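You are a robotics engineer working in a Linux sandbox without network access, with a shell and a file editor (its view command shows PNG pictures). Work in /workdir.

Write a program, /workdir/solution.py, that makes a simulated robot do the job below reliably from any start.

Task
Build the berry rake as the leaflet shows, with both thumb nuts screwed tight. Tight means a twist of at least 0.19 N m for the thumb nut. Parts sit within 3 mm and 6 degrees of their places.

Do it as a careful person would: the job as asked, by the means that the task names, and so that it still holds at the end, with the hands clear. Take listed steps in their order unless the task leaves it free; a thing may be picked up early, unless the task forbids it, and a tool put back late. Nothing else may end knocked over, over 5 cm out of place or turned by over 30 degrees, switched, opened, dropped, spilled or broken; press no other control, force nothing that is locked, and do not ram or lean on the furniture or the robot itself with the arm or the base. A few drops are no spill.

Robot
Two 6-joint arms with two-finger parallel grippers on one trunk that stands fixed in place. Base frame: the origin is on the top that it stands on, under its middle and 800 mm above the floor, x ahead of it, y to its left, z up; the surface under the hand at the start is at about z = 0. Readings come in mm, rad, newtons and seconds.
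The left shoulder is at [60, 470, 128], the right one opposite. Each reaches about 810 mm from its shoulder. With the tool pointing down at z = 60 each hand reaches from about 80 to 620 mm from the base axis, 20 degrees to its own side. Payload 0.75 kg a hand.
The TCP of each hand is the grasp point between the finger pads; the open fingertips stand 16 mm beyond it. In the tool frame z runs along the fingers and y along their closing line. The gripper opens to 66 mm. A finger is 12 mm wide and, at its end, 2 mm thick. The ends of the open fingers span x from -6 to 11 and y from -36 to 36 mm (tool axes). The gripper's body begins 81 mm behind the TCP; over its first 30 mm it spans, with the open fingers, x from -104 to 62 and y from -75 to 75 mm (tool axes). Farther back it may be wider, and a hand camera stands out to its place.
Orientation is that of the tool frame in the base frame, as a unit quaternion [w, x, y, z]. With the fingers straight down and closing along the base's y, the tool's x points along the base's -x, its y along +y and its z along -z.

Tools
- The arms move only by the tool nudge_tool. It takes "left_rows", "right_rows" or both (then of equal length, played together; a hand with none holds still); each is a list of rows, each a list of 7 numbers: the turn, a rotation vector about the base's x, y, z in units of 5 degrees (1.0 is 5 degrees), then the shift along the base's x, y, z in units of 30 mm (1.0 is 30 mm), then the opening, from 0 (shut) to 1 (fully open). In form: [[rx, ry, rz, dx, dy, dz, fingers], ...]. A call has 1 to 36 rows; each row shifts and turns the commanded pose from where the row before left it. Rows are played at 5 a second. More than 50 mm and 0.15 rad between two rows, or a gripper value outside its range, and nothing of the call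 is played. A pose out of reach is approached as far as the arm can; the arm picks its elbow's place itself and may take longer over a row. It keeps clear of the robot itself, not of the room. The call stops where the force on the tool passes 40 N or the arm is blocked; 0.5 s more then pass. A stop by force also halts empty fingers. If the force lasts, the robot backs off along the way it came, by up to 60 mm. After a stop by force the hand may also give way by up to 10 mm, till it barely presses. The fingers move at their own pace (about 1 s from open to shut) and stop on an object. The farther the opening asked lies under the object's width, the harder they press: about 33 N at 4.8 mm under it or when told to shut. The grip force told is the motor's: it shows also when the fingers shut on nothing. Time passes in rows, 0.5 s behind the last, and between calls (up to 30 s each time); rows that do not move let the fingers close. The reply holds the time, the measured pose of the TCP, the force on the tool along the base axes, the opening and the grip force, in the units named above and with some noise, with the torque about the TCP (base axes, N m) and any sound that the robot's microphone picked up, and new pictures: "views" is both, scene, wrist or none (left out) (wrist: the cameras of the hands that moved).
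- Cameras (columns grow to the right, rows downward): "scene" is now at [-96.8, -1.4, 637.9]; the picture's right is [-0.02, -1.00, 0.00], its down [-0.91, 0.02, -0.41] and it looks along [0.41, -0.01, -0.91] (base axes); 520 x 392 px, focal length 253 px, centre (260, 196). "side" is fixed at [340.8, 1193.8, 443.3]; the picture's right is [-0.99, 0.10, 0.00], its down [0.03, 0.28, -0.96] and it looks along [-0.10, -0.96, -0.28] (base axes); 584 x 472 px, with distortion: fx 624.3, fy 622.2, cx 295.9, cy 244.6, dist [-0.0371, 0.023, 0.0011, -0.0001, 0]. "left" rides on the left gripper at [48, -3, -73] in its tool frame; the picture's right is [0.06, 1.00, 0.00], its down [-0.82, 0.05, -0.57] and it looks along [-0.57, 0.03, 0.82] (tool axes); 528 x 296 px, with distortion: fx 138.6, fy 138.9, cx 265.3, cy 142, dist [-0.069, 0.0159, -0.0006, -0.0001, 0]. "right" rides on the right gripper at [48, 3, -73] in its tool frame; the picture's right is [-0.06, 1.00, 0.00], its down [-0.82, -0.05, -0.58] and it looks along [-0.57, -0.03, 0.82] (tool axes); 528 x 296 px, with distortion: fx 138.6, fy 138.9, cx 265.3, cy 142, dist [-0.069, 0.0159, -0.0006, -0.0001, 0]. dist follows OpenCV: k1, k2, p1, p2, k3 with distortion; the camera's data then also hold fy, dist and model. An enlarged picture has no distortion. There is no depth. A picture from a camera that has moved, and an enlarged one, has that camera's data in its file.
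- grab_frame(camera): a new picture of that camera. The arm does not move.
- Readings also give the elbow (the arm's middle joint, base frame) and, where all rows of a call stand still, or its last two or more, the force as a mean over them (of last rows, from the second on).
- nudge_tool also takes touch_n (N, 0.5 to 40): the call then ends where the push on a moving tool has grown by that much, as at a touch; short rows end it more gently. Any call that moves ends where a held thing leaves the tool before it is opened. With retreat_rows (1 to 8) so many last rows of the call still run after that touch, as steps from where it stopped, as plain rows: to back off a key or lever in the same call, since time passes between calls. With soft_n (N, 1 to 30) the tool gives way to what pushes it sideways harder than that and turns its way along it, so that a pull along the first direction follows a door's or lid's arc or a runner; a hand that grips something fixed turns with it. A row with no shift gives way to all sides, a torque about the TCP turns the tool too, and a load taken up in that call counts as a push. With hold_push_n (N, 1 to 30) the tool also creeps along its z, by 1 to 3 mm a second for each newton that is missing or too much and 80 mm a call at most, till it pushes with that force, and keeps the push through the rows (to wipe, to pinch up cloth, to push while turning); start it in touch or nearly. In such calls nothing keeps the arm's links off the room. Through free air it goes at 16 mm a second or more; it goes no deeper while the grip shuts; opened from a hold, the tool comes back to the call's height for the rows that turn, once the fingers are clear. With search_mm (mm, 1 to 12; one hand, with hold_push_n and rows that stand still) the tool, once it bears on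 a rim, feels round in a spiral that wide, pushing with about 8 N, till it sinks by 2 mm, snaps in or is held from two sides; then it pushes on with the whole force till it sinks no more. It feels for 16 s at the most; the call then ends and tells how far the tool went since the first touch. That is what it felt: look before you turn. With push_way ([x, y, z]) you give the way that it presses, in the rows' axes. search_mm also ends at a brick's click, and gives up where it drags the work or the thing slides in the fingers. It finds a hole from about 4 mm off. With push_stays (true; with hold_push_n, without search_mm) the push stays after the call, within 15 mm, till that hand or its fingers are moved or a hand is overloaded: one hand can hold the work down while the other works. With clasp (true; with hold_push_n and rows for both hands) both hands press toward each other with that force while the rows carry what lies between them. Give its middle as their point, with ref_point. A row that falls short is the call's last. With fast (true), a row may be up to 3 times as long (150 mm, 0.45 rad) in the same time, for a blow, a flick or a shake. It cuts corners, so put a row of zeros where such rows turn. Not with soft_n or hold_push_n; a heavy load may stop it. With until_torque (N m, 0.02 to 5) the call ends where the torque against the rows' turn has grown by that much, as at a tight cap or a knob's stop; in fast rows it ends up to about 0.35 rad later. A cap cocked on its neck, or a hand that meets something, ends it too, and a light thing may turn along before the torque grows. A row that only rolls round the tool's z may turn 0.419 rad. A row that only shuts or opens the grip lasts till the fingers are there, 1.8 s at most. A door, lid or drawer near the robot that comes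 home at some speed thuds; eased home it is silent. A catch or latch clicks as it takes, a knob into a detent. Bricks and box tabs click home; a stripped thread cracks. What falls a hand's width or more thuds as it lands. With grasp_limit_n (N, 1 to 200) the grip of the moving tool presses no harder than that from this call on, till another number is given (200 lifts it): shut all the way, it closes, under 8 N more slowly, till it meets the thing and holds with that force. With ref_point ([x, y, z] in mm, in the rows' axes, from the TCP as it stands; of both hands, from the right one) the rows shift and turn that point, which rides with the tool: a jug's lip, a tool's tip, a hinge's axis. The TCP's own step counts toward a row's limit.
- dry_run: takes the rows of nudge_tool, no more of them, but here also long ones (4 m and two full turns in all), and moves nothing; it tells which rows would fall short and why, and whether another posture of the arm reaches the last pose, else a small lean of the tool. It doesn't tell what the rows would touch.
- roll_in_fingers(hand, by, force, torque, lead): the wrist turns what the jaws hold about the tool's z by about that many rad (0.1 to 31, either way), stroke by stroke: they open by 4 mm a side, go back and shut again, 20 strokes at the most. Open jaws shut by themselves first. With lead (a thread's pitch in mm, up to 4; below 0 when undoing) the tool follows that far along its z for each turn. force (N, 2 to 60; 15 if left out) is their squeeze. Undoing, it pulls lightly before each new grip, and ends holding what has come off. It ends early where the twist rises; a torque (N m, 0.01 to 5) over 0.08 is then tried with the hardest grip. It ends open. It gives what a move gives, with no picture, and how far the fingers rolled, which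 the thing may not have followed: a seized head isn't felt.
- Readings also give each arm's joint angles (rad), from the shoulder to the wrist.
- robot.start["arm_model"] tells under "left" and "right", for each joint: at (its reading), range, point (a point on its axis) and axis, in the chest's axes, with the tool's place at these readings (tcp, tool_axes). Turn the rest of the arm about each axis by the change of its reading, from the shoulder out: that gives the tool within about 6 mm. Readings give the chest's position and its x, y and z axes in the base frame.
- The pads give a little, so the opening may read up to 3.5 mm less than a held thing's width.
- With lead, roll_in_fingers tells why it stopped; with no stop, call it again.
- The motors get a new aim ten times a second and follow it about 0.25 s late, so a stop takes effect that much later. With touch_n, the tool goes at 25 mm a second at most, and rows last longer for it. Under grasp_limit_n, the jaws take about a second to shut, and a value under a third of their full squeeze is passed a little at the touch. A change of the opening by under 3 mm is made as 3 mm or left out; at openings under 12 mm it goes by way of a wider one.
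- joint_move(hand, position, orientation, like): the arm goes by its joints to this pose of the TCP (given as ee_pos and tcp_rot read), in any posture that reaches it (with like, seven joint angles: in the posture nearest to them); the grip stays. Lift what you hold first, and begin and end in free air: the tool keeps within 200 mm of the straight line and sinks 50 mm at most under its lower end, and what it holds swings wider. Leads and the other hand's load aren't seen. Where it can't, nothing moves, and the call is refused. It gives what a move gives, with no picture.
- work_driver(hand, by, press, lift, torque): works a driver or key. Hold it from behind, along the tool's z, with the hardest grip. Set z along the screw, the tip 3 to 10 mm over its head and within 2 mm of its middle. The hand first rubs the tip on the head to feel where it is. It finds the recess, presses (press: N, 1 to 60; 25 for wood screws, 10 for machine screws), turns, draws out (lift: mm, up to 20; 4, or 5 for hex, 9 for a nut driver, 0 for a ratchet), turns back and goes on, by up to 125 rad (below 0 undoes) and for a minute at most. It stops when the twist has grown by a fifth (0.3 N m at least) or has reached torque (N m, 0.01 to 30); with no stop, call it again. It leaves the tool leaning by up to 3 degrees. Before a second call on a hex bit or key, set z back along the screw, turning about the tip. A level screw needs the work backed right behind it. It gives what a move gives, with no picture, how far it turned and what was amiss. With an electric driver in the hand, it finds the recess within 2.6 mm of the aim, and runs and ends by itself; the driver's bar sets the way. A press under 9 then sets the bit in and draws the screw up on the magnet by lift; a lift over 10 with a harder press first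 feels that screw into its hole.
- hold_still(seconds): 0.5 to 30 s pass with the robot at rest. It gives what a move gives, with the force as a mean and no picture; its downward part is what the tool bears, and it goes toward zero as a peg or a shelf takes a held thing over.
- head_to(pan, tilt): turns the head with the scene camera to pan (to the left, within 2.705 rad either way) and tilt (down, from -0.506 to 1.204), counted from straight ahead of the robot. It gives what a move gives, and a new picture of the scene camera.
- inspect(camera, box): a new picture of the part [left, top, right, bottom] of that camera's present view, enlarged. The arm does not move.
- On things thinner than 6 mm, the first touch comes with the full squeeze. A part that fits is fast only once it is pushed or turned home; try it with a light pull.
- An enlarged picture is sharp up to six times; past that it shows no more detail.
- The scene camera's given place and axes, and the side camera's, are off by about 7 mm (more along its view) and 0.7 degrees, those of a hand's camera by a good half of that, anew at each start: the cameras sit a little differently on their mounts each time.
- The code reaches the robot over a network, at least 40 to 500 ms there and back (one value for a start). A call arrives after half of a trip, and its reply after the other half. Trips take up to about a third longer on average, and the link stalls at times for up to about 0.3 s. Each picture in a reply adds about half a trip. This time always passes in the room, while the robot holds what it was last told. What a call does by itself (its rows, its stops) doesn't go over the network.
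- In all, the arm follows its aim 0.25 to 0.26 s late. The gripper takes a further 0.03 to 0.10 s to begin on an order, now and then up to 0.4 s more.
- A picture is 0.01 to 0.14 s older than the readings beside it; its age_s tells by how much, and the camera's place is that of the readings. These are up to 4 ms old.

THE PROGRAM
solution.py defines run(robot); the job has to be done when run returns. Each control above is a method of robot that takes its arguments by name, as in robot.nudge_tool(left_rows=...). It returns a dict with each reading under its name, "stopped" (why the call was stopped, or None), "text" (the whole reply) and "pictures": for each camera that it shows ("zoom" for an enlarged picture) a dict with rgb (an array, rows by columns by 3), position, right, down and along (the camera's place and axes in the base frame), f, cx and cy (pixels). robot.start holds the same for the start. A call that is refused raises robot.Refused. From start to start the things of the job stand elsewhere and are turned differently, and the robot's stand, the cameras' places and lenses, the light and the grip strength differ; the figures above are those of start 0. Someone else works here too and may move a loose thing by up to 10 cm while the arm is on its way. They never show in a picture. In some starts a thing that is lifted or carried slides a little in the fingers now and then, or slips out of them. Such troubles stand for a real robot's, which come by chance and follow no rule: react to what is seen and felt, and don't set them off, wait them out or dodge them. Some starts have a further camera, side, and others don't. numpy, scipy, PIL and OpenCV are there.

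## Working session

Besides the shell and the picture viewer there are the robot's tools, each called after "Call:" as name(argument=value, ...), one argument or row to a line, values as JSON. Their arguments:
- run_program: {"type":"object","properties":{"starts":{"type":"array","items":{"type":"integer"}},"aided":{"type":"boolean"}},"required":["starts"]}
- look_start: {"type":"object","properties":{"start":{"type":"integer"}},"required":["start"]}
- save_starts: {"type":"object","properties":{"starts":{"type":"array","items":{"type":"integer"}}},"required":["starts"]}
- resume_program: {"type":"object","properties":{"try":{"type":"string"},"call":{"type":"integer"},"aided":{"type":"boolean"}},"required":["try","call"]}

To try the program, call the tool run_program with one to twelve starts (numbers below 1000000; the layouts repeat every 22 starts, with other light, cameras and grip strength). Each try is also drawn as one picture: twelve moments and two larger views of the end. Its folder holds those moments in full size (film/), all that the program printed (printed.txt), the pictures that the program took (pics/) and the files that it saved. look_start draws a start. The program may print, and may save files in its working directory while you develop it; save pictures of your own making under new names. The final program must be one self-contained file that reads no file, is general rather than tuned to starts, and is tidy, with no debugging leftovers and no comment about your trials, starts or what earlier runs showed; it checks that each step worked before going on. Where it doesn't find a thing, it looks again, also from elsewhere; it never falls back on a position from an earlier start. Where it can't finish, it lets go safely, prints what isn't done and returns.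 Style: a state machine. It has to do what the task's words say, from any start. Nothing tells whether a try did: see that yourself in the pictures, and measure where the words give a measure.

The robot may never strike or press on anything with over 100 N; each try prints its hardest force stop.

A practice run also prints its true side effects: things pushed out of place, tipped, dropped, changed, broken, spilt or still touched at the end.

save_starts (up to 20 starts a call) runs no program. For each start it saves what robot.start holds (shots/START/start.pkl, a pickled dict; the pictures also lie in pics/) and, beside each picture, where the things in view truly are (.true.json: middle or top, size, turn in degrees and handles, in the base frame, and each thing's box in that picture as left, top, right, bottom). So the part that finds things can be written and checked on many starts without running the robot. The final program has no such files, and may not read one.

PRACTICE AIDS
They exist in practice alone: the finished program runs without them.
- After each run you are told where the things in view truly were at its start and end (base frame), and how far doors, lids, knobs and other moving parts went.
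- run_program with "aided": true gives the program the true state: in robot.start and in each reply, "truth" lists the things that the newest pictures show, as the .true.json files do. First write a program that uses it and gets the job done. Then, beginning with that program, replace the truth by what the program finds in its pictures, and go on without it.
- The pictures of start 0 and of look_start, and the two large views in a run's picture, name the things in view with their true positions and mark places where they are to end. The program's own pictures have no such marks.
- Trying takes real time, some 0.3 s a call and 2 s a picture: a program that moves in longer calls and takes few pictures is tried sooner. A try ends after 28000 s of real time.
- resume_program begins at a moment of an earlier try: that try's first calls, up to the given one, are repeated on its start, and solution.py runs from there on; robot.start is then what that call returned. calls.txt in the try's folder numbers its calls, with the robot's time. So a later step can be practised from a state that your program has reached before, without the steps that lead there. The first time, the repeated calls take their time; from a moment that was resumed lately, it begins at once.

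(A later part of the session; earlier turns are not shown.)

View /tmp/o.png

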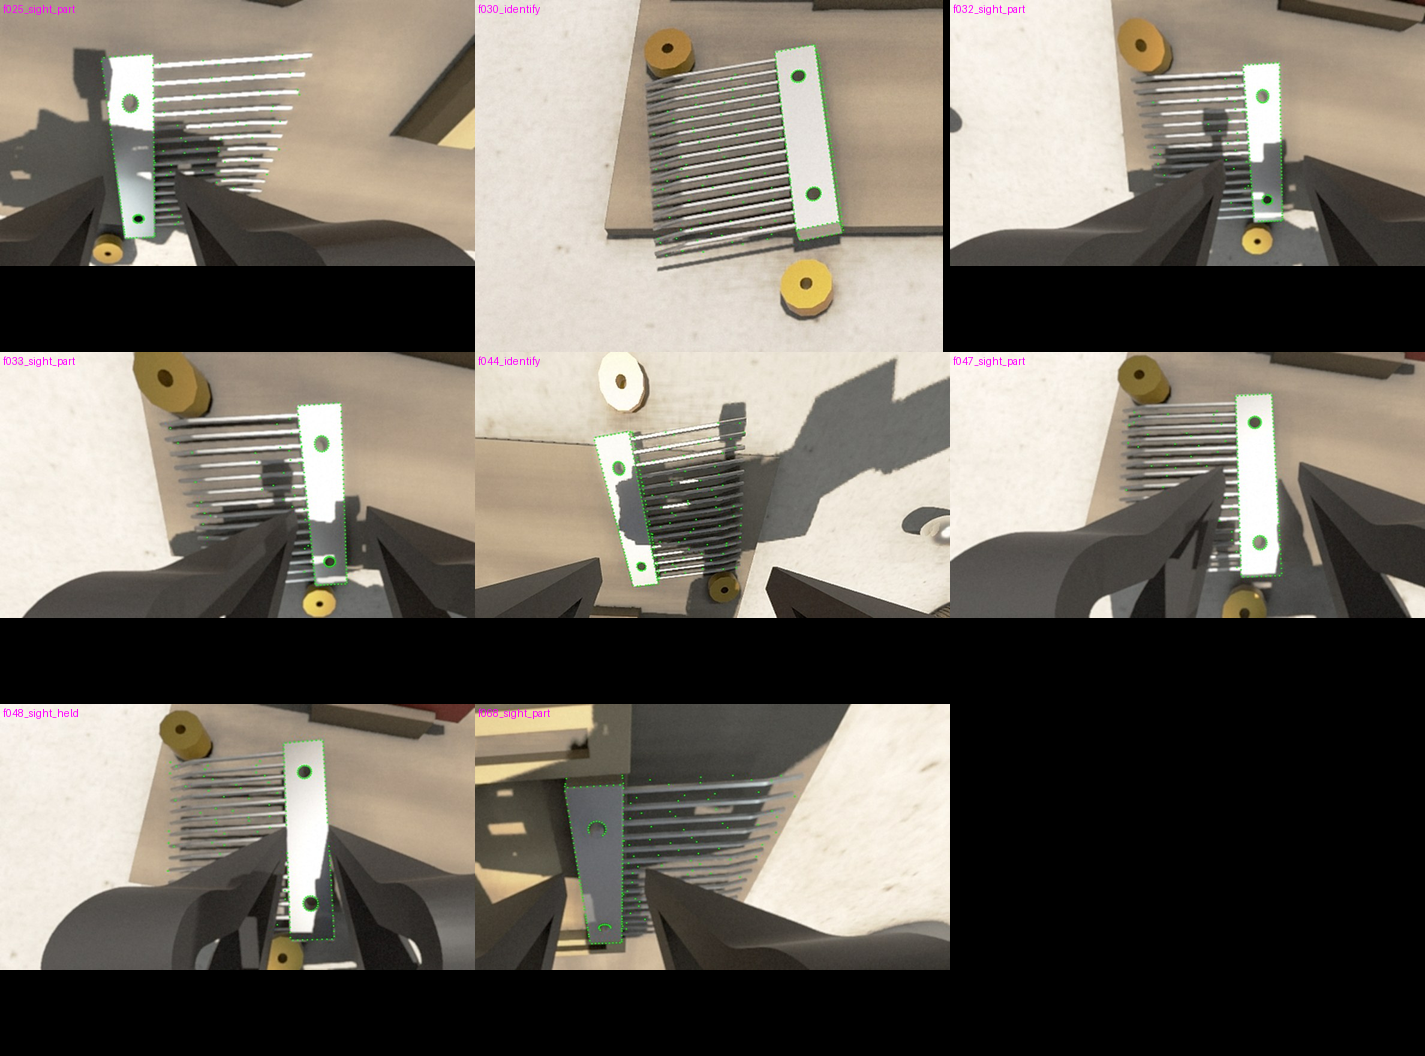

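```bash
cd /workdir
cp -r src old/src_031; cat src/20_vision.py src/50_head.py
```

```text
# ---------------------------------------------------------------- pictures and model fitting

class View:
    """A picture with its camera; place is the camera's pose in the frame that one works in."""
    BINS = 8

    def __init__(self, picture, place=None):
        self.rgb = np.ascontiguousarray(picture['rgb'][:, :, :3]).astype(np.float32)
        self.height, self.width = self.rgb.shape[:2]
        self.focal = np.array([picture['f'], picture.get('fy', picture['f'])], float)
        self.centre = np.array([picture['cx'], picture['cy']], float) - 0.5
        self.dist = picture.get('dist')
        self.place = camera_pose(picture) if place is None else place
        self._oriented = None

    @property
    def eye(self):
        return self.place[:3, 3]

    def project(self, P):
        Q = (np.asarray(P, float) - self.eye) @ self.place[:3, :3]
        xy = Q[..., :2] / np.maximum(Q[..., 2:], 1e-3)
        if self.dist is not None:
            r2 = np.minimum((xy ** 2).sum(axis=-1, keepdims=True), 6.0)
            xy = xy * (1 + self.dist[0] * r2 + self.dist[1] * r2 ** 2)
        return xy * self.focal + self.centre

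    def ray(self, uv):
        xy = (np.asarray(uv, float) - self.centre) / self.focal
        return np.concatenate([xy, np.ones_like(xy[..., :1])], axis=-1) @ self.place[:3, :3].T

    def on_level(self, uv, z):
        ray = self.ray(uv)
        return self.eye + ray * (z - self.eye[2]) / ray[..., 2:]

    def inside(self, uv, border=3):
        return ((uv >= border) & (uv <= np.array([self.width, self.height]) - 1 - border)).all(axis=-1)

    def holds(self, shape, T):
        return self.inside(self.project(apply(T, shape.cloud))).mean() > 0.9

    def sample(self, uv):
        flat = uv.reshape(len(uv), -1, 2).astype(np.float32)
        colours = cv2.remap(self.rgb, flat, None, cv2.INTER_LINEAR, borderMode=cv2.BORDER_REPLICATE)
        return colours.reshape(uv.shape[:-1] + (3,))

    def scale(self, point):
        """Pixels to the millimetre at a point."""
        return self.focal[0] / np.linalg.norm(point - self.eye)

    def silhouette(self, shape, T, grow=0):
        mask = np.zeros((self.height, self.width), np.uint8)
        for solid in shape.rough:
            P = apply(T, solid.points)
            if ((P - self.eye) @ self.place[:3, 2]).min() > 5:
                cv2.fillConvexPoly(mask, cv2.convexHull(self.project(P).round().astype(np.int32)), 1)
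        return cv2.dilate(mask, np.ones((2 * grow + 1,) * 2)) > 0

    def gradients(self):
        """For each pixel: how clear an edge it lies on, and the direction of that edge's normal."""
        log = np.log(cv2.GaussianBlur(self.rgb, (0, 0), 0.9) + 14)
        gx, gy = (_tinted(cv2.Sobel(log, cv2.CV_32F, a, 1 - a) / 4) for a in (1, 0))
        xx, xy, yy = ((a * b).sum(axis=2) for a, b in ((gx, gx), (gx, gy), (gy, gy)))
        power = np.hypot(xx - yy, 2 * xy)
        return power / (power + 0.10 ** 2), 0.5 * np.arctan2(2 * xy, xx - yy)

    def ribbing(self, spacing):
        """For each pixel: how much of the fine detail over a patch of the table around it repeats at this spacing."""
        period = spacing * self.scale(self.on_level((self.width / 2, self.height / 2), 0))
        ground = self.on_level(np.stack(np.meshgrid(np.arange(self.width), np.arange(self.height)), axis=-1), 12.0)
        grey = np.log(self.rgb.mean(axis=2) + 14)
        grey -= cv2.GaussianBlur(grey, (0, 0), period / 3)

        def around(layer):
            return cv2.GaussianBlur(np.float32(layer), (0, 0), period)

        phases = (ground @ (np.cos(a), np.sin(a), 0) * 2 * np.pi / spacing for a in np.radians(np.arange(0, 180, 5)))
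        power = np.max([sum(around(grey * wave(k * phase)) ** 2 for wave in (np.cos, np.sin) for k in (1, 2))
                        for phase in phases], axis=0)
        patch = cv2.getStructuringElement(cv2.MORPH_ELLIPSE, (int(4.5 * period) | 1,) * 2)
        return cv2.morphologyEx(2 * power / (around(grey ** 2) + 0.012 ** 2), cv2.MORPH_OPEN, patch)

    def likeness(self, material, strictness=1.0):
        """Which pixels look like this material; the steel comb is told by the even spacing of its tines."""
        if material == 'steel':
            ribbing = self.ribbing(TINE_SPACING)
            return ribbing > 0.45 * strictness * ribbing.max()
        r, g, b = np.moveaxis(np.log(cv2.GaussianBlur(self.rgb, (0, 0), 0.8) + 10), 2, 0)
        glare = (self.rgb[:, :, 0] > 240) & (g - b > 0.24 * strictness)
        return {'red': r - np.maximum(g, b) - np.abs(g - b) > 0.5 * strictness,
                'blue': b - np.maximum(r, g) > 0.35 * strictness,
                'wood': (g - b > 0.24 * strictness) & (g - b < 0.6 / strictness) & (np.abs(r - g - 0.14) < 0.19 / strictness),
                'brass': (g - b > 0.55 * strictness) & (np.abs(r - g - 0.27) < 0.33 / strictness) | glare}[material]

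    def oriented(self):
        """Half-size maps of edge strength, one for each direction of the edge's normal."""
        if self._oriented is None:
            strength, angle = self.gradients()
            maps = []
            for k in range(self.BINS):
                layer = (strength * np.cos(angle - k * np.pi / self.BINS) ** 8).astype(np.float32)
                layer = cv2.GaussianBlur(cv2.dilate(layer, np.ones((3, 3))), (0, 0), 1.2)[::2, ::2]
                maps.append(layer - 0.6 * cv2.blur(layer, (15, 15)))
            self._oriented = np.array(maps)
        return self._oriented


def camera_pose(picture):
    axes = np.array([picture['right'], picture['down'], picture['along']], float).T
    return frame(Rotation.from_matrix(axes).as_matrix(), picture['position'])


def _tinted(change):
    """A change of colour with the change of hue stressed, as shadows change mostly brightness."""
    grey = change.mean(axis=-1, keepdims=True)
    return 0.577 * grey + 1.3 * (change - grey)


def spread(tilt, yaw, lateral, height):
    """Standard deviations of a pose in degrees and mm, as a twist."""
    return np.r_[np.radians([tilt, tilt, yaw]), lateral, lateral, height]


class Outline:
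    """The edge samples of a group of shapes that one view shows."""

    def __init__(self, view, group, T, occluders, limit):
        everything = [(shape, T @ place) for shape, place in group] + list(occluders)
        points, tangents, lengths = [], [], []
        for shape, place in group:
            rows, here = shape.rows, T @ place
            sight = unit(apply(inv(here), view.eye) - rows[:, :3])
            f1, f2 = (sight * rows[:, 6:9]).sum(axis=1), (sight * rows[:, 9:12]).sum(axis=1)
            rows = rows[np.where(rows[:, 13] > 0, f1 * f2 < 0, np.maximum(f1, f2) > 0.03)]
            P = apply(here, rows[:, :3])
            keep = view.inside(view.project(P)) & ((P - view.eye) @ view.place[:3, 2] > 15)
            points.append(P[keep])
            tangents.append(rows[keep, 3:6] @ here[:3, :3].T)
            lengths.append(rows[keep, 12])
        P, D, length = np.vstack(points), np.vstack(tangents), np.concatenate(lengths)
        pixels = np.linalg.norm(view.project(P + D * 0.1) - view.project(P), axis=1) * 10 * length
        chance = np.minimum(pixels / 4, 1)
        chance *= min(1.0, 1.5 * limit / max(chance.sum(), 1))
        keep = (np.arange(len(P)) * 0.6180339887) % 1 < chance
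        P, D = P[keep], D[keep]
        for shape, place in everything:
            back = inv(place)
            keep = ~shape.hides(apply(back, P), apply(back, view.eye))
            P, D = P[keep], D[keep]
        self.view, self.P, self.D = view, apply(inv(T), P), D @ T[:3, :3]

    def at(self, T):
        """The samples' places, pixels and picture normals with the group at T."""
        P = apply(T, self.P)
        uv = self.view.project(P)
        along = unit(self.view.project(P + self.D @ T[:3, :3].T * 0.1) - uv)
        return P, uv, np.c_[-along[:, 1], along[:, 0]]

    def slopes(self, P, normal, pivot):
        """How far each sample moves along its normal for a twist about pivot."""
        uv = self.view.project(P)
        g = np.stack([((self.view.project(P + 0.05 * e) - uv) * normal).sum(axis=1) / 0.05 for e in np.eye(3)], axis=1)
        return np.c_[np.cross(P - pivot, g), g]

    def edges(self, uv, normal, reach):
        """Offsets and strengths of the picture's edges along each normal."""
        steps = np.arange(-reach - 3, reach + 4)
        along = np.c_[normal[:, 1], -normal[:, 0]]
        grid = (uv[:, None, None] + steps[None, :, None, None] * normal[:, None, None]
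                + np.array([-2.0, -1, 0, 1, 2])[None, None, :, None] * along[:, None, None])
        profile = self.view.sample(grid).mean(axis=2)
        change = profile[:, 3:-1] - profile[:, 1:-3]
        level = (profile[:, 4:] + profile[:, :-4]) / 2 + 14
        size = np.linalg.norm(change, axis=2)
        before, here, after = size[:, :-2], size[:, 1:-1], size[:, 2:]
        power = (_tinted(change / level)[:, 1:-1] ** 2).sum(axis=2)
        strength = power / (power + 0.09 ** 2) * (0.6 + 0.4 * power / (power + 0.4 ** 2))
        strength *= (here >= before) & (here > after)
        offset = np.clip(0.5 * (before - after) / np.minimum(before - 2 * here + after, -1e-6), -0.5, 0.5)
        return steps[3:-3] + offset, strength


class Fit:
    """A fitted pose, the share of its edges that the pictures bear out, and how sure it is."""

    def __init__(self, T, match=0.0, count=0, evidence=None, merit=-np.inf):
        self.T, self.match, self.count, self.evidence, self.merit = T, match, count, evidence, merit

    def good(self, match=0.4, count=40):
        return self.match >= match and self.count >= count


class Fitter:
    """Fits a rigid group of shapes to views, given a guess and its spread or covariance about a pivot."""

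    def __init__(self, views, group, guess, sigma, occluders=(), pivot=None, axes=None):
        self.views, self.guess, self.occluders = views, guess, occluders
        self.group = [(group, np.eye(4))] if isinstance(group, Shape) else group
        self.pivot = guess[:3, 3] if pivot is None else np.asarray(pivot, float)
        self.root = np.diag(sigma) if np.ndim(sigma) == 1 else np.linalg.cholesky(sigma)
        if axes is not None:
            self.root = np.kron(np.eye(2), axes[:3, :3]) @ self.root
        self.stiffness = np.linalg.inv(self.root @ self.root.T)

    def outlines(self, T, limit):
        found = [Outline(view, self.group, T, self.occluders, limit) for view in self.views]
        return [o for o in found if len(o.P) > 3]

    def refine(self, T, widths=(1.6, 1.1, 0.8, 0.7), limit=700):
        """Pulls the outline onto the nearest edges, with ever less tolerance."""
        result, outlines = Fit(T), []
        for stage, width in enumerate(widths):
            if stage % 3 == 0:
                outlines = self.outlines(T, limit)
            if not outlines:
                return Fit(T)
            J, offsets, strengths = [], [], []
            for outline in outlines:
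                P, uv, normal = outline.at(T)
                offset, strength = outline.edges(uv, normal, int(2.5 * width + 1.5))
                J.append(outline.slopes(P, normal, self.pivot))
                offsets.append(offset)
                strengths.append(strength * outline.view.inside(uv)[:, None])
            J, offsets, strengths = np.vstack(J), np.vstack(offsets), np.vstack(strengths)
            strayed, step = twist_between(self.guess, T, self.pivot), np.zeros(6)
            for _ in range(5):
                pull = strengths * np.exp(-0.5 * ((offsets - (J @ step)[:, None]) / width) ** 2)
                share = pull / (pull.sum(axis=1, keepdims=True) + 0.25)
                gain = 0.15 / width ** 2
                H = gain * (J.T * share.sum(axis=1)) @ J + self.stiffness
                step = np.linalg.solve(H, gain * J.T @ (share * offsets).sum(axis=1) - self.stiffness @ strayed)
            T = twisted(T, step, self.pivot)
            strayed += step
            match = float(pull.max(axis=1).mean())
            merit = match - 0.004 * strayed @ self.stiffness @ strayed
            result = Fit(T, match, len(J), H - self.stiffness, merit)
        return result

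    def guesses(self, tries, keep):
        """The most promising poses with their scores: draws from the spread, each slid over the first view."""
        outline = Outline(self.views[0], self.group, self.guess, self.occluders, 220)
        if len(outline.P) < 10:
            return []
        view, maps = outline.view, outline.view.oriented()
        P, uv, _ = outline.at(self.guess)
        slide = np.array([outline.slopes(P, np.tile(e, (len(P), 1)), self.pivot).mean(axis=0) for e in np.eye(2)]) @ self.root
        solve = np.linalg.pinv(slide)
        reach = int(np.clip(1.5 * np.linalg.norm(slide, axis=1).max(), 3, 60))
        padded = np.pad(maps, ((0, 0), (reach, reach), (reach, reach)))
        moves = 2.0 * np.stack(np.meshgrid(*[np.arange(-reach, reach + 1)] * 2), axis=-1)
        cost = 0.004 * ((moves @ solve.T) ** 2).sum(axis=-1)
        draws = np.random.default_rng(0).normal(size=(tries, 6)) * 1.2
        draws[0] = 0
        found = []
        for draw in draws - draws @ (solve @ slide).T:
            T = twisted(self.guess, self.root @ draw, self.pivot)
            _, uv, normal = outline.at(T)
            ok = view.inside(uv, 1)
            bins = np.round(np.arctan2(normal[ok, 1], normal[ok, 0]) * View.BINS / np.pi).astype(int) % View.BINS
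            score = np.zeros(cost.shape, np.float32)
            for k, (u, v) in zip(bins, np.round(uv[ok] / 2).astype(int)):
                score += padded[k, v:v + 2 * reach + 1, u:u + 2 * reach + 1]
            score = score / len(uv) - cost - 0.002 * draw @ draw
            best = np.unravel_index(score.argmax(), score.shape)
            found.append((score[best], T, uv.mean(axis=0) + moves[best]))
        poses = []
        for score, T, aim in sorted(found, key=lambda f: -f[0])[:keep]:
            for _ in range(2):
                T = twisted(T, self.root @ solve @ (aim - outline.at(T)[1].mean(axis=0)), self.pivot)
            poses.append((score, T))
        return poses

    def rough(self, T):
        return self.refine(T, (5.0, 3.5, 2.4, 1.6, 1.1), 300)

    def search(self, tries=60, keep=6):
        """The best fit anywhere within the spread."""
        starts = [self.guess] + [T for _, T in self.guesses(tries, keep)]
        return self.refine(max(map(self.rough, starts), key=lambda f: f.merit).T)


# ---------------------------------------------------------------- finding things

def resting(shape, turn, middle, level):
    """The shape turned so, with its middle over a point and its lowest corner on the level."""
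    x, y, _ = middle - apply(turn, shape.middle)
    return shifted(turn, x, y, level - apply(turn, shape.cloud)[:, 2].min())


def patches(view, part, world, fingers=()):
    """The middles of the picture's patches that could be this part, each with how odd it is for that."""
    mask, on_rake = view.likeness(part.kind.material), np.zeros((view.height, view.width), bool)
    alike = [(other.shape, other.T) for other in world.parts.values()
             if other is not part and other.T is not None and part.kind.material in other.kind.colours]
    for shape, T in alike + list(fingers) + ([(BODY, world.body)] if part.kind.material == 'wood' else []):
        mask &= ~view.silhouette(shape, T, 2)
    for shape, T in world.standing(part)[1:]:
        on_rake |= view.silhouette(shape, T, 2)
    usual = {'steel': 5000, 'red': 5000, 'blue': 2500, 'wood': 8000, 'brass': 550}[part.kind.material]
    found = []
    for region, unlikely in ((mask & ~on_rake, 0.0), (mask & on_rake, 1.0)):
        region = cv2.morphologyEx(np.uint8(region), cv2.MORPH_CLOSE, np.ones((5, 5)))
        _, _, stats, middles = cv2.connectedComponentsWithStats(region)
        for area, uv in zip(stats[1:, cv2.CC_STAT_AREA], middles[1:]):
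            point = view.on_level(uv, BOARD_TOP + 7)
            oddness = abs(np.log(area / view.scale(point) ** 2 / usual))
            if oddness < 1.9 and world.in_workspace(point):
                found.append((oddness + unlikely, point))
    return found


def borne_out(view, part, fit, fingers=(), match=0.42):
    """Whether the fitted outline follows the picture's edges and holds the part's colour."""
    if not fit.good(match, 20):
        return False
    inside = view.silhouette(part.shape, fit.T)
    for shape, T in fingers:
        inside &= ~view.silhouette(shape, T)
    return part.kind.material == 'steel' or not inside.any() or view.likeness(part.kind.material, 0.5)[inside].mean() > 0.15


def likeliest(view, part, world, attempts):
    """The best of several rough fits, each with its fitter, once they are set on the ground where nothing else bears them."""
    shape, fits = part.shape, []
    for fit, fitter in sorted(attempts, key=lambda attempt: -attempt[0].merit):
        if len(fits) < 8 and view.holds(shape, fit.T):
            cloud, middle = apply(fit.T, shape.cloud), apply(fit.T, shape.middle)
            gap, ray = world.over_ground(cloud), middle - view.eye
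            slide = ray * gap / -ray[2] if gap < 0 or world.room(cloud, part) > 4 else np.zeros(3)
            guess = shifted(fitter.guess, *(middle + slide - apply(fitter.guess, shape.middle)))
            fitter = Fitter([view], shape, guess, spread(9, 9, 6, 1.0), fitter.occluders, middle + slide)
            fits.append(fitter.refine(fitter.rough(shifted(fit.T, *slide)).T))
    clouds = (apply(fit.T, shape.cloud) for fit in fits)
    possible = [fit for fit, cloud in zip(fits, clouds) if min(world.over_ground(cloud), world.room(cloud, part)) > -2.8]
    return max(possible, key=lambda fit: fit.merit, default=Fit(None))


def identify(view, part, point, world, fingers=()):
    """Fits a part that shows near the point in any of the ways that it can lie."""
    shape, others = part.shape, world.standing(part)[1:] + list(fingers)
    uv, size, flat, leaning = view.project(point), np.linalg.norm(shape.high - shape.low), [], []
    for level in world.levels(view, uv, size / 2):
        for rx, ry in part.kind.rests:
            for yaw in range(0, 360 if shape is not NUT or ry % 180 else 1, 20 if shape is not NUT else 30):
                turn = pose(rx=rx, ry=ry, rz=yaw)
                middle = view.on_level(uv, apply(resting(shape, turn, point, level), shape.middle)[2])
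                for chances, sigma in ((flat, spread(1, 9, size / 10, 1)), (leaning, spread(8, 9, size / 10, 5))):
                    fitter = Fitter([view], shape, resting(shape, turn, middle, level), sigma, others, middle)
                    chances += [(score, T, fitter) for score, T in fitter.guesses(10, 1)]
    best = [chance for chances in (flat, leaning) for chance in sorted(chances, key=lambda c: -c[0])[:12]]
    return likeliest(view, part, world, [(fitter.rough(T), fitter) for _, T, fitter in best])


def follow(view, part, lead, world, fingers=()):
    """Fits a part that fell at a pose and may have slid or tipped from there."""
    others, middle = world.standing(part) + list(fingers), apply(lead, part.shape.middle)
    attempts = []
    for sigma, tries, keep in ((spread(1, 3, 4, 1), 30, 3), (spread(3, 14, 18, 3), 150, 6), (spread(14, 14, 18, 10), 400, 14)):
        fitter = Fitter([view], part.shape, lead, sigma, others, middle)
        attempts += [(fitter.rough(T), fitter) for _, T in fitter.guesses(tries, keep)]
    return likeliest(view, part, world, attempts)


def search(world, part, views, close_up, fingers=()):
    """The part's pose if it shows where it fell or in one of the views, or None; close_up takes a picture of given points."""
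    found = sorted((patch for view in views for patch in patches(view, part, world, fingers)), key=lambda f: f[0])
    places = [(apply(lead, part.shape.middle), lead) for lead in part.leads] + [(point, None) for _, point in found[:6]]
    reach, best = 0.65 * np.linalg.norm(part.shape.high - part.shape.low), Fit(None)
    for point, lead in places:
        view = close_up(point + reach * np.array([(1, 1, 0), (1, -1, 0), (-1, 1, 0), (-1, -1, 0)]))
        fit = identify(view, part, point, world, fingers) if lead is None else follow(view, part, lead, world, fingers)
        if fit.match > best.match and borne_out(view, part, fit, fingers):
            best = fit
        if best.match > 0.6:
            break
    return best.T


class Head:
    """The scene camera; once the board is found, its place is corrected against the board."""
    GAZES = ((0.0, 1.0), (-0.4, 1.0), (0.4, 1.0), (0.0, 0.75))

    def __init__(self, link, world):
        self.link, self.world = link, world
        self.correction, self.whole = np.eye(4), None

    def turn(self, pan, tilt):
        picture = self.link.call('head_to', pan=pan, tilt=tilt)['pictures']['scene']
        self.whole = View(picture, camera_pose(picture) @ self.correction)

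    def view(self, points):
        picture = self.link.enlarge('scene', self.whole, points)
        return View(picture, camera_pose(picture) @ self.correction)

    def board_views(self, board):
        """Two enlarged pictures that cover the board and the table in front of it."""
        return [self.view(apply(board, [(x, y, z) for x in (-230, 125) for y in ys for z in (0, 50)]))
                for ys in ((-20, 480), (-390, 100))]

    def guess_board(self):
        """Slides the colours of the parts in their holders over the picture."""
        along = np.linspace(-1, 1, 9)[:, None]
        spots = [('red', apply(home, along * (45, 0, 0) + (35, 0, 40))) for home in SIDE_HOMES]
        spots += [('red', apply(HANDLE_HOME, along * (40, 0, 0) + (0, 0, 50))), ('blue', apply(HANDLE_HOME, along * (0, 55, 0))),
                  ('blue', apply(GATE_HOME, along * (0, 45, 0))), ('wood', apply(TOP_HOME, along * (0, 60, 0) + (0, 0, 10))),
                  ('wood', apply(BODY_HOME, along * (0, 45, 0) + (0, 0, 10)))]
        maps = {m: cv2.GaussianBlur(np.float32(self.whole.likeness(m)), (0, 0), 2.0) for m in ('red', 'blue', 'wood')}
        places = np.stack(np.meshgrid(np.arange(150, 480, 6.0), np.arange(-450, 450, 6.0), [0.0]), axis=-1).reshape(-1, 3)
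        best = (-1, None)
        for yaw in range(-30, 31, 5):
            score = 0
            for material, points in spots:
                uv = self.whole.project(places[:, None] + apply(pose(rz=yaw), points))
                score = score + np.sqrt(cv2.remap(maps[material], np.float32(uv), None, cv2.INTER_LINEAR).mean(axis=1))
            best = max(best, (score.max(), pose(*places[score.argmax()], rz=yaw)), key=lambda b: b[0])
        return best[1]

    def find_board(self):
        for gaze in self.GAZES:
            self.turn(*gaze)
            guess = self.guess_board()
            self.world.lay_out(guess)
            group = [(shape, inv(guess) @ T) for shape, T in self.world.standing()]
            views = self.board_views(guess)
            fit = Fitter([self.whole], group, guess, spread(1, 3, 10, 8)).search(100)
            fit = Fitter(views, group, fit.T, spread(1, 1, 4, 10)).search(100)
            if fit.good(0.42, 300):
                upright = twisted(fit.T, np.r_[np.cross(fit.T[:3, 2], (0, 0, 1)), 0, 0, 0], self.whole.eye)
                along = self.whole.place[:3, 2]
                board = levelled(shifted(upright, *(-along * upright[2, 3] / along[2])), 0)
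                self.correction = inv(self.whole.place) @ board @ inv(fit.T) @ self.whole.place
                self.whole.place = self.whole.place @ self.correction
                self.world.lay_out(board)
                return
        raise Setback('the parts board is not to be seen')

    def find_rake(self):
        """Looks for the rake where it stood, and then all around."""
        world = self.world
        guess, loose = levelled(world.body, BOARD_TOP), [(p.shape, p.T) for p in world.parts.values() if p.loose()]

        def near(T):
            view = self.view(apply(T, [(x, y, z) for x in (-135, 70) for y in (-90, 90) for z in (0, 100)]))
            return Fitter([view], world.rake(), T, spread(0.3, 3, 6, 0.7), loose).search()

        fit = near(guess)
        if not fit.good(0.48, 100):
            view = self.view(apply(guess, [(x, y, 0) for x in (-230, 160) for y in (-190, 190)]))
            wide = Fitter([view], world.rake(), guess, spread(0.3, 15, 50, 0.5), loose).search(300, 12)
            fit = max(fit, near(wide.T), key=lambda f: f.match)
        if not fit.good(0.35, 100):
            raise Setback('the rake is not to be seen')
        world.move_body(levelled(fit.T, BOARD_TOP))

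    def confirm(self, part, T, sigma):
        """The part's pose, if it shows about at T."""
        view = self.view(apply(T, part.shape.middle + 1.3 * (part.shape.corners - part.shape.middle)))
        others = self.world.standing(part)
        fit = Fitter([view], part.shape, T, sigma, others, apply(T, part.shape.middle)).search(30, 3)
        return fit.T if borne_out(view, part, fit) else None

    def search(self, part):
        """The part's pose wherever it lies on or by the board, or None."""
        return search(self.world, part, self.board_views(self.world.board), self.view)
```

```bash
cd /workdir && cat src/40_arm.py; grep -n "^def \|^class \|    def " src/10_geom.py; cat dev/off.py
```

```text
# ---------------------------------------------------------------- the arms

class Setback(Exception):
    """A step didn't work; the state machine decides what to try next."""


class Link:
    """The robot with its newest readings."""

    def __init__(self, robot):
        self.robot, self.readings = robot, robot.start

    def call(self, tool, **arguments):
        reply = getattr(self.robot, tool)(**arguments)
        if 'left_ee_pos' in reply:
            self.readings = reply
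        return reply

    def enlarge(self, camera, whole, points, most=6.0):
        """An enlarged picture that holds the points; whole is a View with that camera's lens and place."""
        size = np.array([whole.width, whole.height], float)
        uv = np.clip(whole.project(points), 0, size)
        half = size / 2 * np.clip((np.ptp(uv, axis=0) / size).max(), 1 / most, 1)
        middle = np.clip((uv.min(axis=0) + uv.max(axis=0)) / 2, half, size - half)
        return self.call('inspect', camera=camera, box=np.r_[middle - half, middle + half].round(1).tolist())['pictures']['zoom']


class Arm:
    """One arm. Its poses are true ones: the readings with a calibration learnt from its camera."""
    FULL_OPENING = 66.0
    LONGEST_REACH = 600.0
    BLOCKED = 9.0               # mm by which the aim runs ahead of a tool that has met something
    # Calibration: joint zeros, sag of three joints, shift of the foot, twist of the camera's mount.
    DOUBT = np.r_[np.radians([1.0, 1.5, 1.5, 2.5, 2.5, 3.0, 0.3, 0.3, 0.3]), 9, 9, 1.5, np.radians([0.5] * 3), 3, 3, 7]
    SCATTER = np.radians([0.06, 0.07, 0.07, 0.08, 0.08, 0.1])

    def __init__(self, link, name):
        self.link, self.name = link, name
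        start = link.robot.start
        model = start['arm_model'][name]
        chest = frame(np.array(start['chest axes']).T, start['chest position'])
        self.used = [j for j, axis in enumerate(model['axis']) if np.linalg.norm(axis) > 0.5]
        self.axes = unit(np.array(model['axis'])[self.used] @ chest[:3, :3].T)
        self.points = apply(chest, np.array(model['point'])[self.used])
        self.zero = np.array(model['at'])[self.used]
        self.range = np.array(model['range'])[self.used]
        self.end = chest @ frame(Rotation.from_matrix(np.array(model['tool_axes']).T).as_matrix(), model['tcp'])
        self.shoulder = self.points[1]
        self.side = np.sign(self.shoulder[1])
        self.lens = start['pictures'][name]
        self.given_mount = inv(self.end) @ camera_pose(self.lens)
        self.error, self.covariance = np.zeros(len(self.DOUBT)), np.diag(self.DOUBT ** 2)
        self.sightings = []
        self.slack = np.zeros(6)
        self.order = start[name + '_opening']
        self.held, self.in_hand = None, None
        self.read()
        self.aim = self.chain(self.q)[0]
        if self.aim[2, 2] < -0.999:
            # A hand that hangs about straight down has been told exactly that.
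            self.aim = twisted(self.aim, np.r_[np.cross(self.aim[:3, 2], (0, 0, -1)), 0, 0, 0], self.aim[:3, 3])

    # ---- kinematics

    def chain(self, q):
        """The tool's pose, the Jacobian and the joints' places at these angles."""
        T, axes, points = np.eye(4), [], []
        for axis, point, angle in zip(self.axes, self.points, q - self.zero):
            axes.append(T[:3, :3] @ axis)
            points.append(apply(T, point))
            R = turn_matrix(axis * angle)
            T = T @ frame(R, point - R @ point)
        T, axes, points = T @ self.end, np.array(axes), np.array(points)
        return T, np.r_[axes.T, np.cross(axes, T[:3, 3] - points).T], points

    def true_tool(self, q, error=None):
        error = self.error if error is None else error
        J = self.chain(q)[1]
        sag = np.zeros(6)
        sag[[1, 2, 4]] = error[6:9] * J[5, [1, 2, 4]] / (500, 300, 200)
        return shifted(self.chain(q + error[:6] + sag)[0], *error[9:12])

    def mount(self, error=None):
        error = self.error if error is None else error
        return self.given_mount @ twisted(np.eye(4), error[12:], np.zeros(3))

    def solve(self, T, margin=0.0):
        """The joint angles for a true pose of the tool, or None where it is out of reach."""
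        wrist = apply(T, (0, 0, -200)) - self.error[9:12] - self.shoulder
        if not 150 < np.linalg.norm(wrist) < self.LONGEST_REACH - margin or np.hypot(*wrist[:2]) < 70:
            return None
        q = np.array([np.arctan2(-self.side * wrist[1], wrist[0]), 0.1, 1.6, 0.0, 1.3, 0.0])
        q[5] = wrap(q[5] + turn_vector(T @ inv(self.chain(q)[0])) @ self.chain(q)[1][:3, 5], 2 * np.pi)
        for _ in range(30):
            miss = twist_between(self.true_tool(q), T)
            if np.abs(miss[:3]).max() < 2e-4 and np.abs(miss[3:]).max() < 0.03:
                q[5] = wrap(q[5], 2 * np.pi)
                within = (q > self.range[:, 0] + 0.06).all() and (q < self.range[:, 1] - 0.06).all()
                return q if within and q[4] > 0.25 else None
            step = np.linalg.lstsq(self.chain(q)[1], miss, rcond=None)[0]
            q = q + step * min(1.0, 0.4 / np.abs(step).max())
        return None

    # ---- readings and pictures

    def read(self, given=None):
        """Takes over the newest readings; the tool's pose as read sharpens the rounded joint angles."""
        readings = self.link.readings
        weight = 1 / np.array([3e-4] * 3 + [0.1] * 3)
        if given is None:
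            w, x, y, z = readings[self.name + '_tcp_rot']
            given = frame(Rotation.from_quat([x, y, z, w]).as_matrix(), readings[self.name + '_ee_pos'])
            weight[:3] /= 2.5
        q = np.array(readings[self.name + '_joint angles'])[self.used]
        T, J, _ = self.chain(q)
        A = np.r_[J * weight[:, None], np.eye(6) / 5e-4]
        self.q = q + np.linalg.lstsq(A, np.r_[twist_between(T, given) * weight, np.zeros(6)], rcond=None)[0]
        self.tool = self.true_tool(self.q)
        self.opening = readings[self.name + '_opening']
        self.force = np.array(readings[self.name + '_wrist_force'])

    def view(self, points=None, most=6.0):
        """A picture of these points, or else of all that lies ahead of the fingers."""
        if points is None:
            points = apply(self.tool @ self.mount(), [(x, y, 100) for x in (-95, 95) for y in (-85, 15)])
        picture = self.link.enlarge(self.name, View(self.lens, self.tool @ self.mount()), points, most)
        self.read(camera_pose(picture) @ inv(self.given_mount))
        return View(picture, self.tool @ self.mount())

    def finger_masks(self):
        return [(shape, self.tool @ pose(y=k * self.opening / 2)) for k, shape in FINGER_MASKS.items()]

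    def cloud(self, T, opening=None):
        """Points all over the gripper and what it holds, with the tool at T."""
        points = gripper_cloud(max(self.opening, self.order) if opening is None else opening)
        if self.held is not None:
            points = np.vstack([points, apply(self.in_hand, self.held.shape.cloud)])
        return apply(T, points)

    # ---- calibration

    def _camera(self, q, error):
        """The camera's pose at these joint angles; with none, its pose in the tool frame."""
        return self.mount(error) if q is None else self.true_tool(q, error) @ self.mount(error)

    def _camera_slopes(self, q, pivot):
        here = self._camera(q, self.error)
        return np.array([twist_between(here, self._camera(q, self.error + step), pivot) / step.sum()
                         for step in np.diag(self.DOUBT * 1e-3)]).T

    def doubt(self):
        """The covariance of the camera's pose now, about the TCP."""
        G = self._camera_slopes(self.q, self.tool[:3, 3])
        return G @ self.covariance @ G.T + np.diag(spread(0.25, 0.25, 0.6, 0.6) ** 2)

    def learn(self, q, camera, pivot, evidence):
        """Adds a measured pose of the camera and fits the calibration to all such poses anew."""
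        noise = np.linalg.inv(evidence + np.diag(spread(20, 20, 50, 50) ** -2)) + np.diag(spread(0.12, 0.12, 0.3, 0.3) ** 2)
        self.sightings.append([q, camera, pivot, np.linalg.inv(noise), None])
        for again in range(2):
            H, b = np.diag(self.DOUBT ** -2), -self.error / self.DOUBT ** 2
            for sighting in self.sightings:
                q, camera, pivot, weight, G = sighting
                if G is None or len(self.sightings) < 5:
                    G = sighting[4] = self._camera_slopes(q, pivot)
                miss = twist_between(self._camera(q, self.error), camera, pivot)
                if again:
                    weight = weight / (1 + miss @ weight @ miss / 25)
                H, b = H + G.T @ weight @ G, b + G.T @ weight @ miss
            self.covariance = np.linalg.inv(H)
            self.error = self.error + self.covariance @ b
        self.tool = self.true_tool(self.q)

    def sight_fingers(self):
        """Measures where the camera sits against the open fingertips."""
        tips = [(x, y, z) for x, z in ((14, 24), (-8, -8)) for y in (-50, 50)]
        view = self.view(apply(self.tool, tips))
        view.place = self.mount()
        fingers = [(shape, pose(y=k * self.opening / 2)) for k, shape in FINGERS.items()]
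        pivot = np.array([0, 0, TIP_Z])
        G = self._camera_slopes(None, pivot)
        fit = Fitter([view], fingers, np.eye(4), G @ self.covariance @ G.T, pivot=pivot).search(30)
        if fit.good(0.45, 30):
            self.learn(None, inv(fit.T) @ view.place, pivot, fit.evidence)
        return fit.good(0.45, 30)

    # ---- moving

    def _play(self):
        """Half the band within which friction holds each joint against its motor."""
        reach = abs(self.chain(self.q)[1][5, 1])
        return np.radians([0.28, 0.08 + 0.0012 * reach, 0.33, 0.1, 0.16, 0.26])

    def send(self, poses, rest=1, widest=0.145, **options):
        """Plays the steps between these poses, as the motors count them; returns the last reply."""
        fingers = float(np.clip(self.order / self.FULL_OPENING, 0, 1))
        rows = []
        for step in map(twist_between, poses, poses[1:]):
            count = int(max(np.linalg.norm(step[:3]) / widest, np.linalg.norm(step[3:]) / 48)) + 1
            rows += [step / count] * count
        rows += [np.zeros(6)] * rest
        for row in rows:
            self.aim = twisted(self.aim, row, self.aim[:3, 3])
        rows = [np.r_[np.degrees(row[:3]) / 5, row[3:] / 30, fingers].round(5).tolist() for row in rows]
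        for first in range(0, len(rows), 36):
            reply = self.link.call('nudge_tool', **{self.name + '_rows': rows[first:first + 36]}, **options)
            if reply['stopped']:
                break
        self.read()
        if reply['stopped']:
            self.aim, self.slack = self.chain(self.q)[0], np.zeros(6)
            if not options:
                raise Setback('the %s arm was stopped: %s' % (self.name, reply['stopped']))
        return reply

    def bias(self):
        """How far each joint's aim leads it beyond what friction takes up: its sag, and any push on the tool."""
        T, J, _ = self.chain(self.q)
        return np.linalg.lstsq(J, twist_between(T, self.aim), rcond=None)[0] - self.slack * self._play()

    def relax(self, bias):
        """Takes back the push that has built up since the bias was this; friction keeps the arm where it is."""
        self.slack = np.zeros(6)
        self.send([self.aim, self.chain(self.q + bias)[0]])

    def drive(self, path, chosen=None, eagerness=0.8, **options):
        """Follows a list of joint angles; each joint's aim leads it by what friction holds back."""
        before, play = self.q, self._play()
        start = command = before + self.slack * play
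        poses, last, slack = [self.chain(start)[0]], before, self.slack
        for q in path:
            moving = np.abs(q - last) > np.radians(0.05) if chosen is None else chosen
            going = np.sign(q - last)
            lead = np.where(going * slack > eagerness, slack, eagerness * going)
            slack = np.where(moving, lead, slack if chosen is None else 0.6 * slack)
            command, last = q + slack * play, q
            poses.append(self.chain(command)[0])
        reply = self.send(poses, **options)
        went = self.q - before
        self.slack = np.clip((command - self.q) / play, -1, 1)
        self.slack = np.where((np.abs(went) > np.radians(0.12)) & (went * slack > 0), np.sign(went), self.slack)
        if reply['stopped']:
            self.slack = np.zeros(6)
        return reply

    def line(self, A, B, pace=25.0):
        """Joint angles that take the TCP straight from A to B, or None."""
        qa = self.q if A is None else self.solve(A)
        A = self.tool if A is None else A
        qb = self.solve(B)
        if qa is None or qb is None:
            return None
        count = int(np.ceil(max(np.linalg.norm(B[:3, 3] - A[:3, 3]) / pace, np.abs(qb - qa).max() * 200 / pace,
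                                np.linalg.norm(turn_vector(B @ inv(A))) * 220 / pace, 0.5)))
        path = []
        for share in np.arange(1, count) / count:
            q = qa + share * (qb - qa)
            aim = frame(self.true_tool(q)[:3, :3], A[:3, 3] + share * (B[:3, 3] - A[:3, 3]))
            for _ in range(4):
                step = np.linalg.lstsq(self.chain(q)[1], twist_between(self.true_tool(q), aim), rcond=None)[0]
                q = q + step * min(1.0, 0.3 / max(np.abs(step).max(), 1e-9))
            path.append(q)
        return path + [qb]

    def move(self, goal, pace=20.0, **options):
        path = self.line(None, goal, pace)
        if path is None:
            raise Setback('out of reach')
        return self.drive(path, **options)

    def misses(self, goal, points, within):
        """The matrix that turns a twist of the tool into the points' moves, in units of their tolerance."""
        levers = apply(self.tool, points) - self.tool[:3, 3]
        return np.vstack([np.c_[np.cross(lever, np.eye(3)), np.eye(3)] / np.array(within)[:, None] for lever in levers])

    def trim(self, goal, points, within):
        """One small step toward the goal, by those joints whose scatter is worth it; False where none is."""
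        A = np.vstack([self.misses(goal, points, within) / np.sqrt(len(points)), np.c_[np.eye(3) * 50, np.zeros((3, 3))]])
        miss, AJ = A @ twist_between(self.tool, goal), A @ self.chain(self.q)[1]
        scatter = (np.linalg.norm(AJ, axis=0) * self.SCATTER) ** 2
        best = (miss @ miss, np.zeros(6, bool), np.zeros(6))
        for code in range(1, 64):
            chosen, step = (code >> np.arange(6)) & 1 > 0, np.zeros(6)
            step[chosen] = np.linalg.lstsq(AJ[:, chosen], miss, rcond=None)[0]
            cost = ((AJ @ step - miss) ** 2).sum() + 0.5 * scatter[chosen].sum()
            if cost < best[0]:
                best = (cost, chosen, step)
        if best[1].any():
            self.drive([self.q + best[2]], best[1], 0.7)
        return bool(best[1].any())

    def settle(self, goal, within, points=((TIP_X, 0, TIP_Z),), tries=12):
        """Brings points of the tool frame to their places, within so many mm along x, y and z, against the joints' friction."""
        miss = twist_between(self.tool, goal)
        if np.linalg.norm(miss[3:]) > 6 or np.linalg.norm(miss[:3]) > 0.05:
            self.move(goal, 10.0)
        free = self.bias()
        for attempt in range(tries):
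            miss = twist_between(self.tool, goal)
            leeway = 1 + max(0, attempt - 5) / 10
            if np.abs(self.misses(goal, points, within) @ miss).max() < leeway and np.linalg.norm(miss[:3]) < 0.02 * leeway:
                return True
            if not self.trim(goal, points, within):
                break
            if np.linalg.norm(self.chain(self.q)[1][3:] @ (self.bias() - free)) > self.BLOCKED:
                self.relax(free)
                break
        return False

    def roll(self, angle, pace, **options):
        """Turns the wrist alone, by so many degrees a row; returns why it was stopped, if it was."""
        self.slack[5] = np.sign(angle)
        return self.send([self.aim, self.aim @ pose(rz=angle)], 0, np.radians(pace), **options)['stopped']

    def roll_freely(self, angle):
        """Turns the empty hand; a wobble of its axis tells that the aim is reckoned askew, which is put right."""
        aim, before = self.aim, self.chain(self.q)[0]
        self.roll(angle, 20.0)
        if abs(angle) > 40:
            x, y, _ = (self.chain(self.q)[0] - before)[:3, 2] @ aim[:3, :3]
            skew = 0.5 * complex(x, y) / (np.exp(1j * np.radians(angle)) - 1)
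            self.aim = self.aim @ frame(turn_matrix((-skew.imag, skew.real, 0)), np.zeros(3))

    def grip(self, opening, **options):
        """Sets the fingers and waits for them; returns the opening reached."""
        self.order = float(np.clip(opening, 0, self.FULL_OPENING))
        self.send([], rest=2, **options)
        return self.opening
14:def pose(x=0.0, y=0.0, z=0.0, rx=0.0, ry=0.0, rz=0.0):
22:def frame(R, p):
28:def inv(T):
32:def apply(T, P):
36:def unit(v):
41:def turn_matrix(vector):
45:def turn_vector(R):
49:def twisted(T, twist, pivot):
55:def twist_between(A, B, pivot=None):
62:def shifted(T, x=0.0, y=0.0, z=0.0):
66:def levelled(T, z):
71:def yaw_of(T):
75:def tilt_of(T):
79:def wrap(angle, period=360.0):
85:class Solid:
88:    def __init__(self, points, weight=1.0):
100:    def holds(self, P, margin=0.0):
104:def box(xs, ys, zs, weight=1.0):
108:def slab(outline, ys, weight=1.0):
113:def lathe(profile, place=None, sides=24, weight=1.0):
120:def rod(a, b, radius, sides=8, weight=1.0):
126:class Shape:
129:    def __init__(self, solids, bores=(), rough=None, step=2.5):
142:    def _edge_rows(self, solid):
164:    def _rim_rows(centre, radius, up):
171:    def distance(self, P, far=30.0):
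178:    def hides(self, P, eye):
190:def _pierces(planes, P, eye, shrink):
import glob,os,pickle,time
for f in sorted(glob.glob('/workdir/src/*.py')): exec(open(f).read())
os.makedirs('/tmp/off',exist_ok=True); os.chdir('/tmp/off')
exec(open('/workdir/dev/hooks.py').read())
print=_print
def offline(path):
    class R: start=pickle.load(open(path,'rb'))['start']; Refused=Exception
    job,st=restore(R,path)
    for k,h in job.hands.items(): h.arm.q=pickle.load(open(path,'rb'))['hands'][k].get('q',h.arm.solve(h.rest)); h.arm.tool=h.arm.true_tool(h.arm.q)
    return job
import json
exec(open('/workdir/dev/dv.py').read().split('\n',3)[3])
def zooms(run):
    d=glob.glob('/workdir/runs/'+run)[0]
    calls=[l.split() for l in open(d+'/calls.txt')]
    ins=[int(c[0]) for c in calls if c[3]=='inspect']
    zs=sorted(glob.glob(d+'/pics/*_zoom.png'),key=lambda f:int(f.split('/')[-1].split('_')[0]))
    return dict(zip(ins,zs))
def handview(arm,path):
    p=load(path); T=camera_pose(p)@inv(arm.given_mount)
    q=arm.solve(T); q=arm.q if q is None else q
    for _ in range(10):
        C,J,_=arm.chain(q); q=q+np.linalg.lstsq(J,twist_between(C,T),rcond=None)[0]
    arm.q=q; arm.tool=arm.true_tool(q)
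    return View(p,arm.tool@arm.mount())
```

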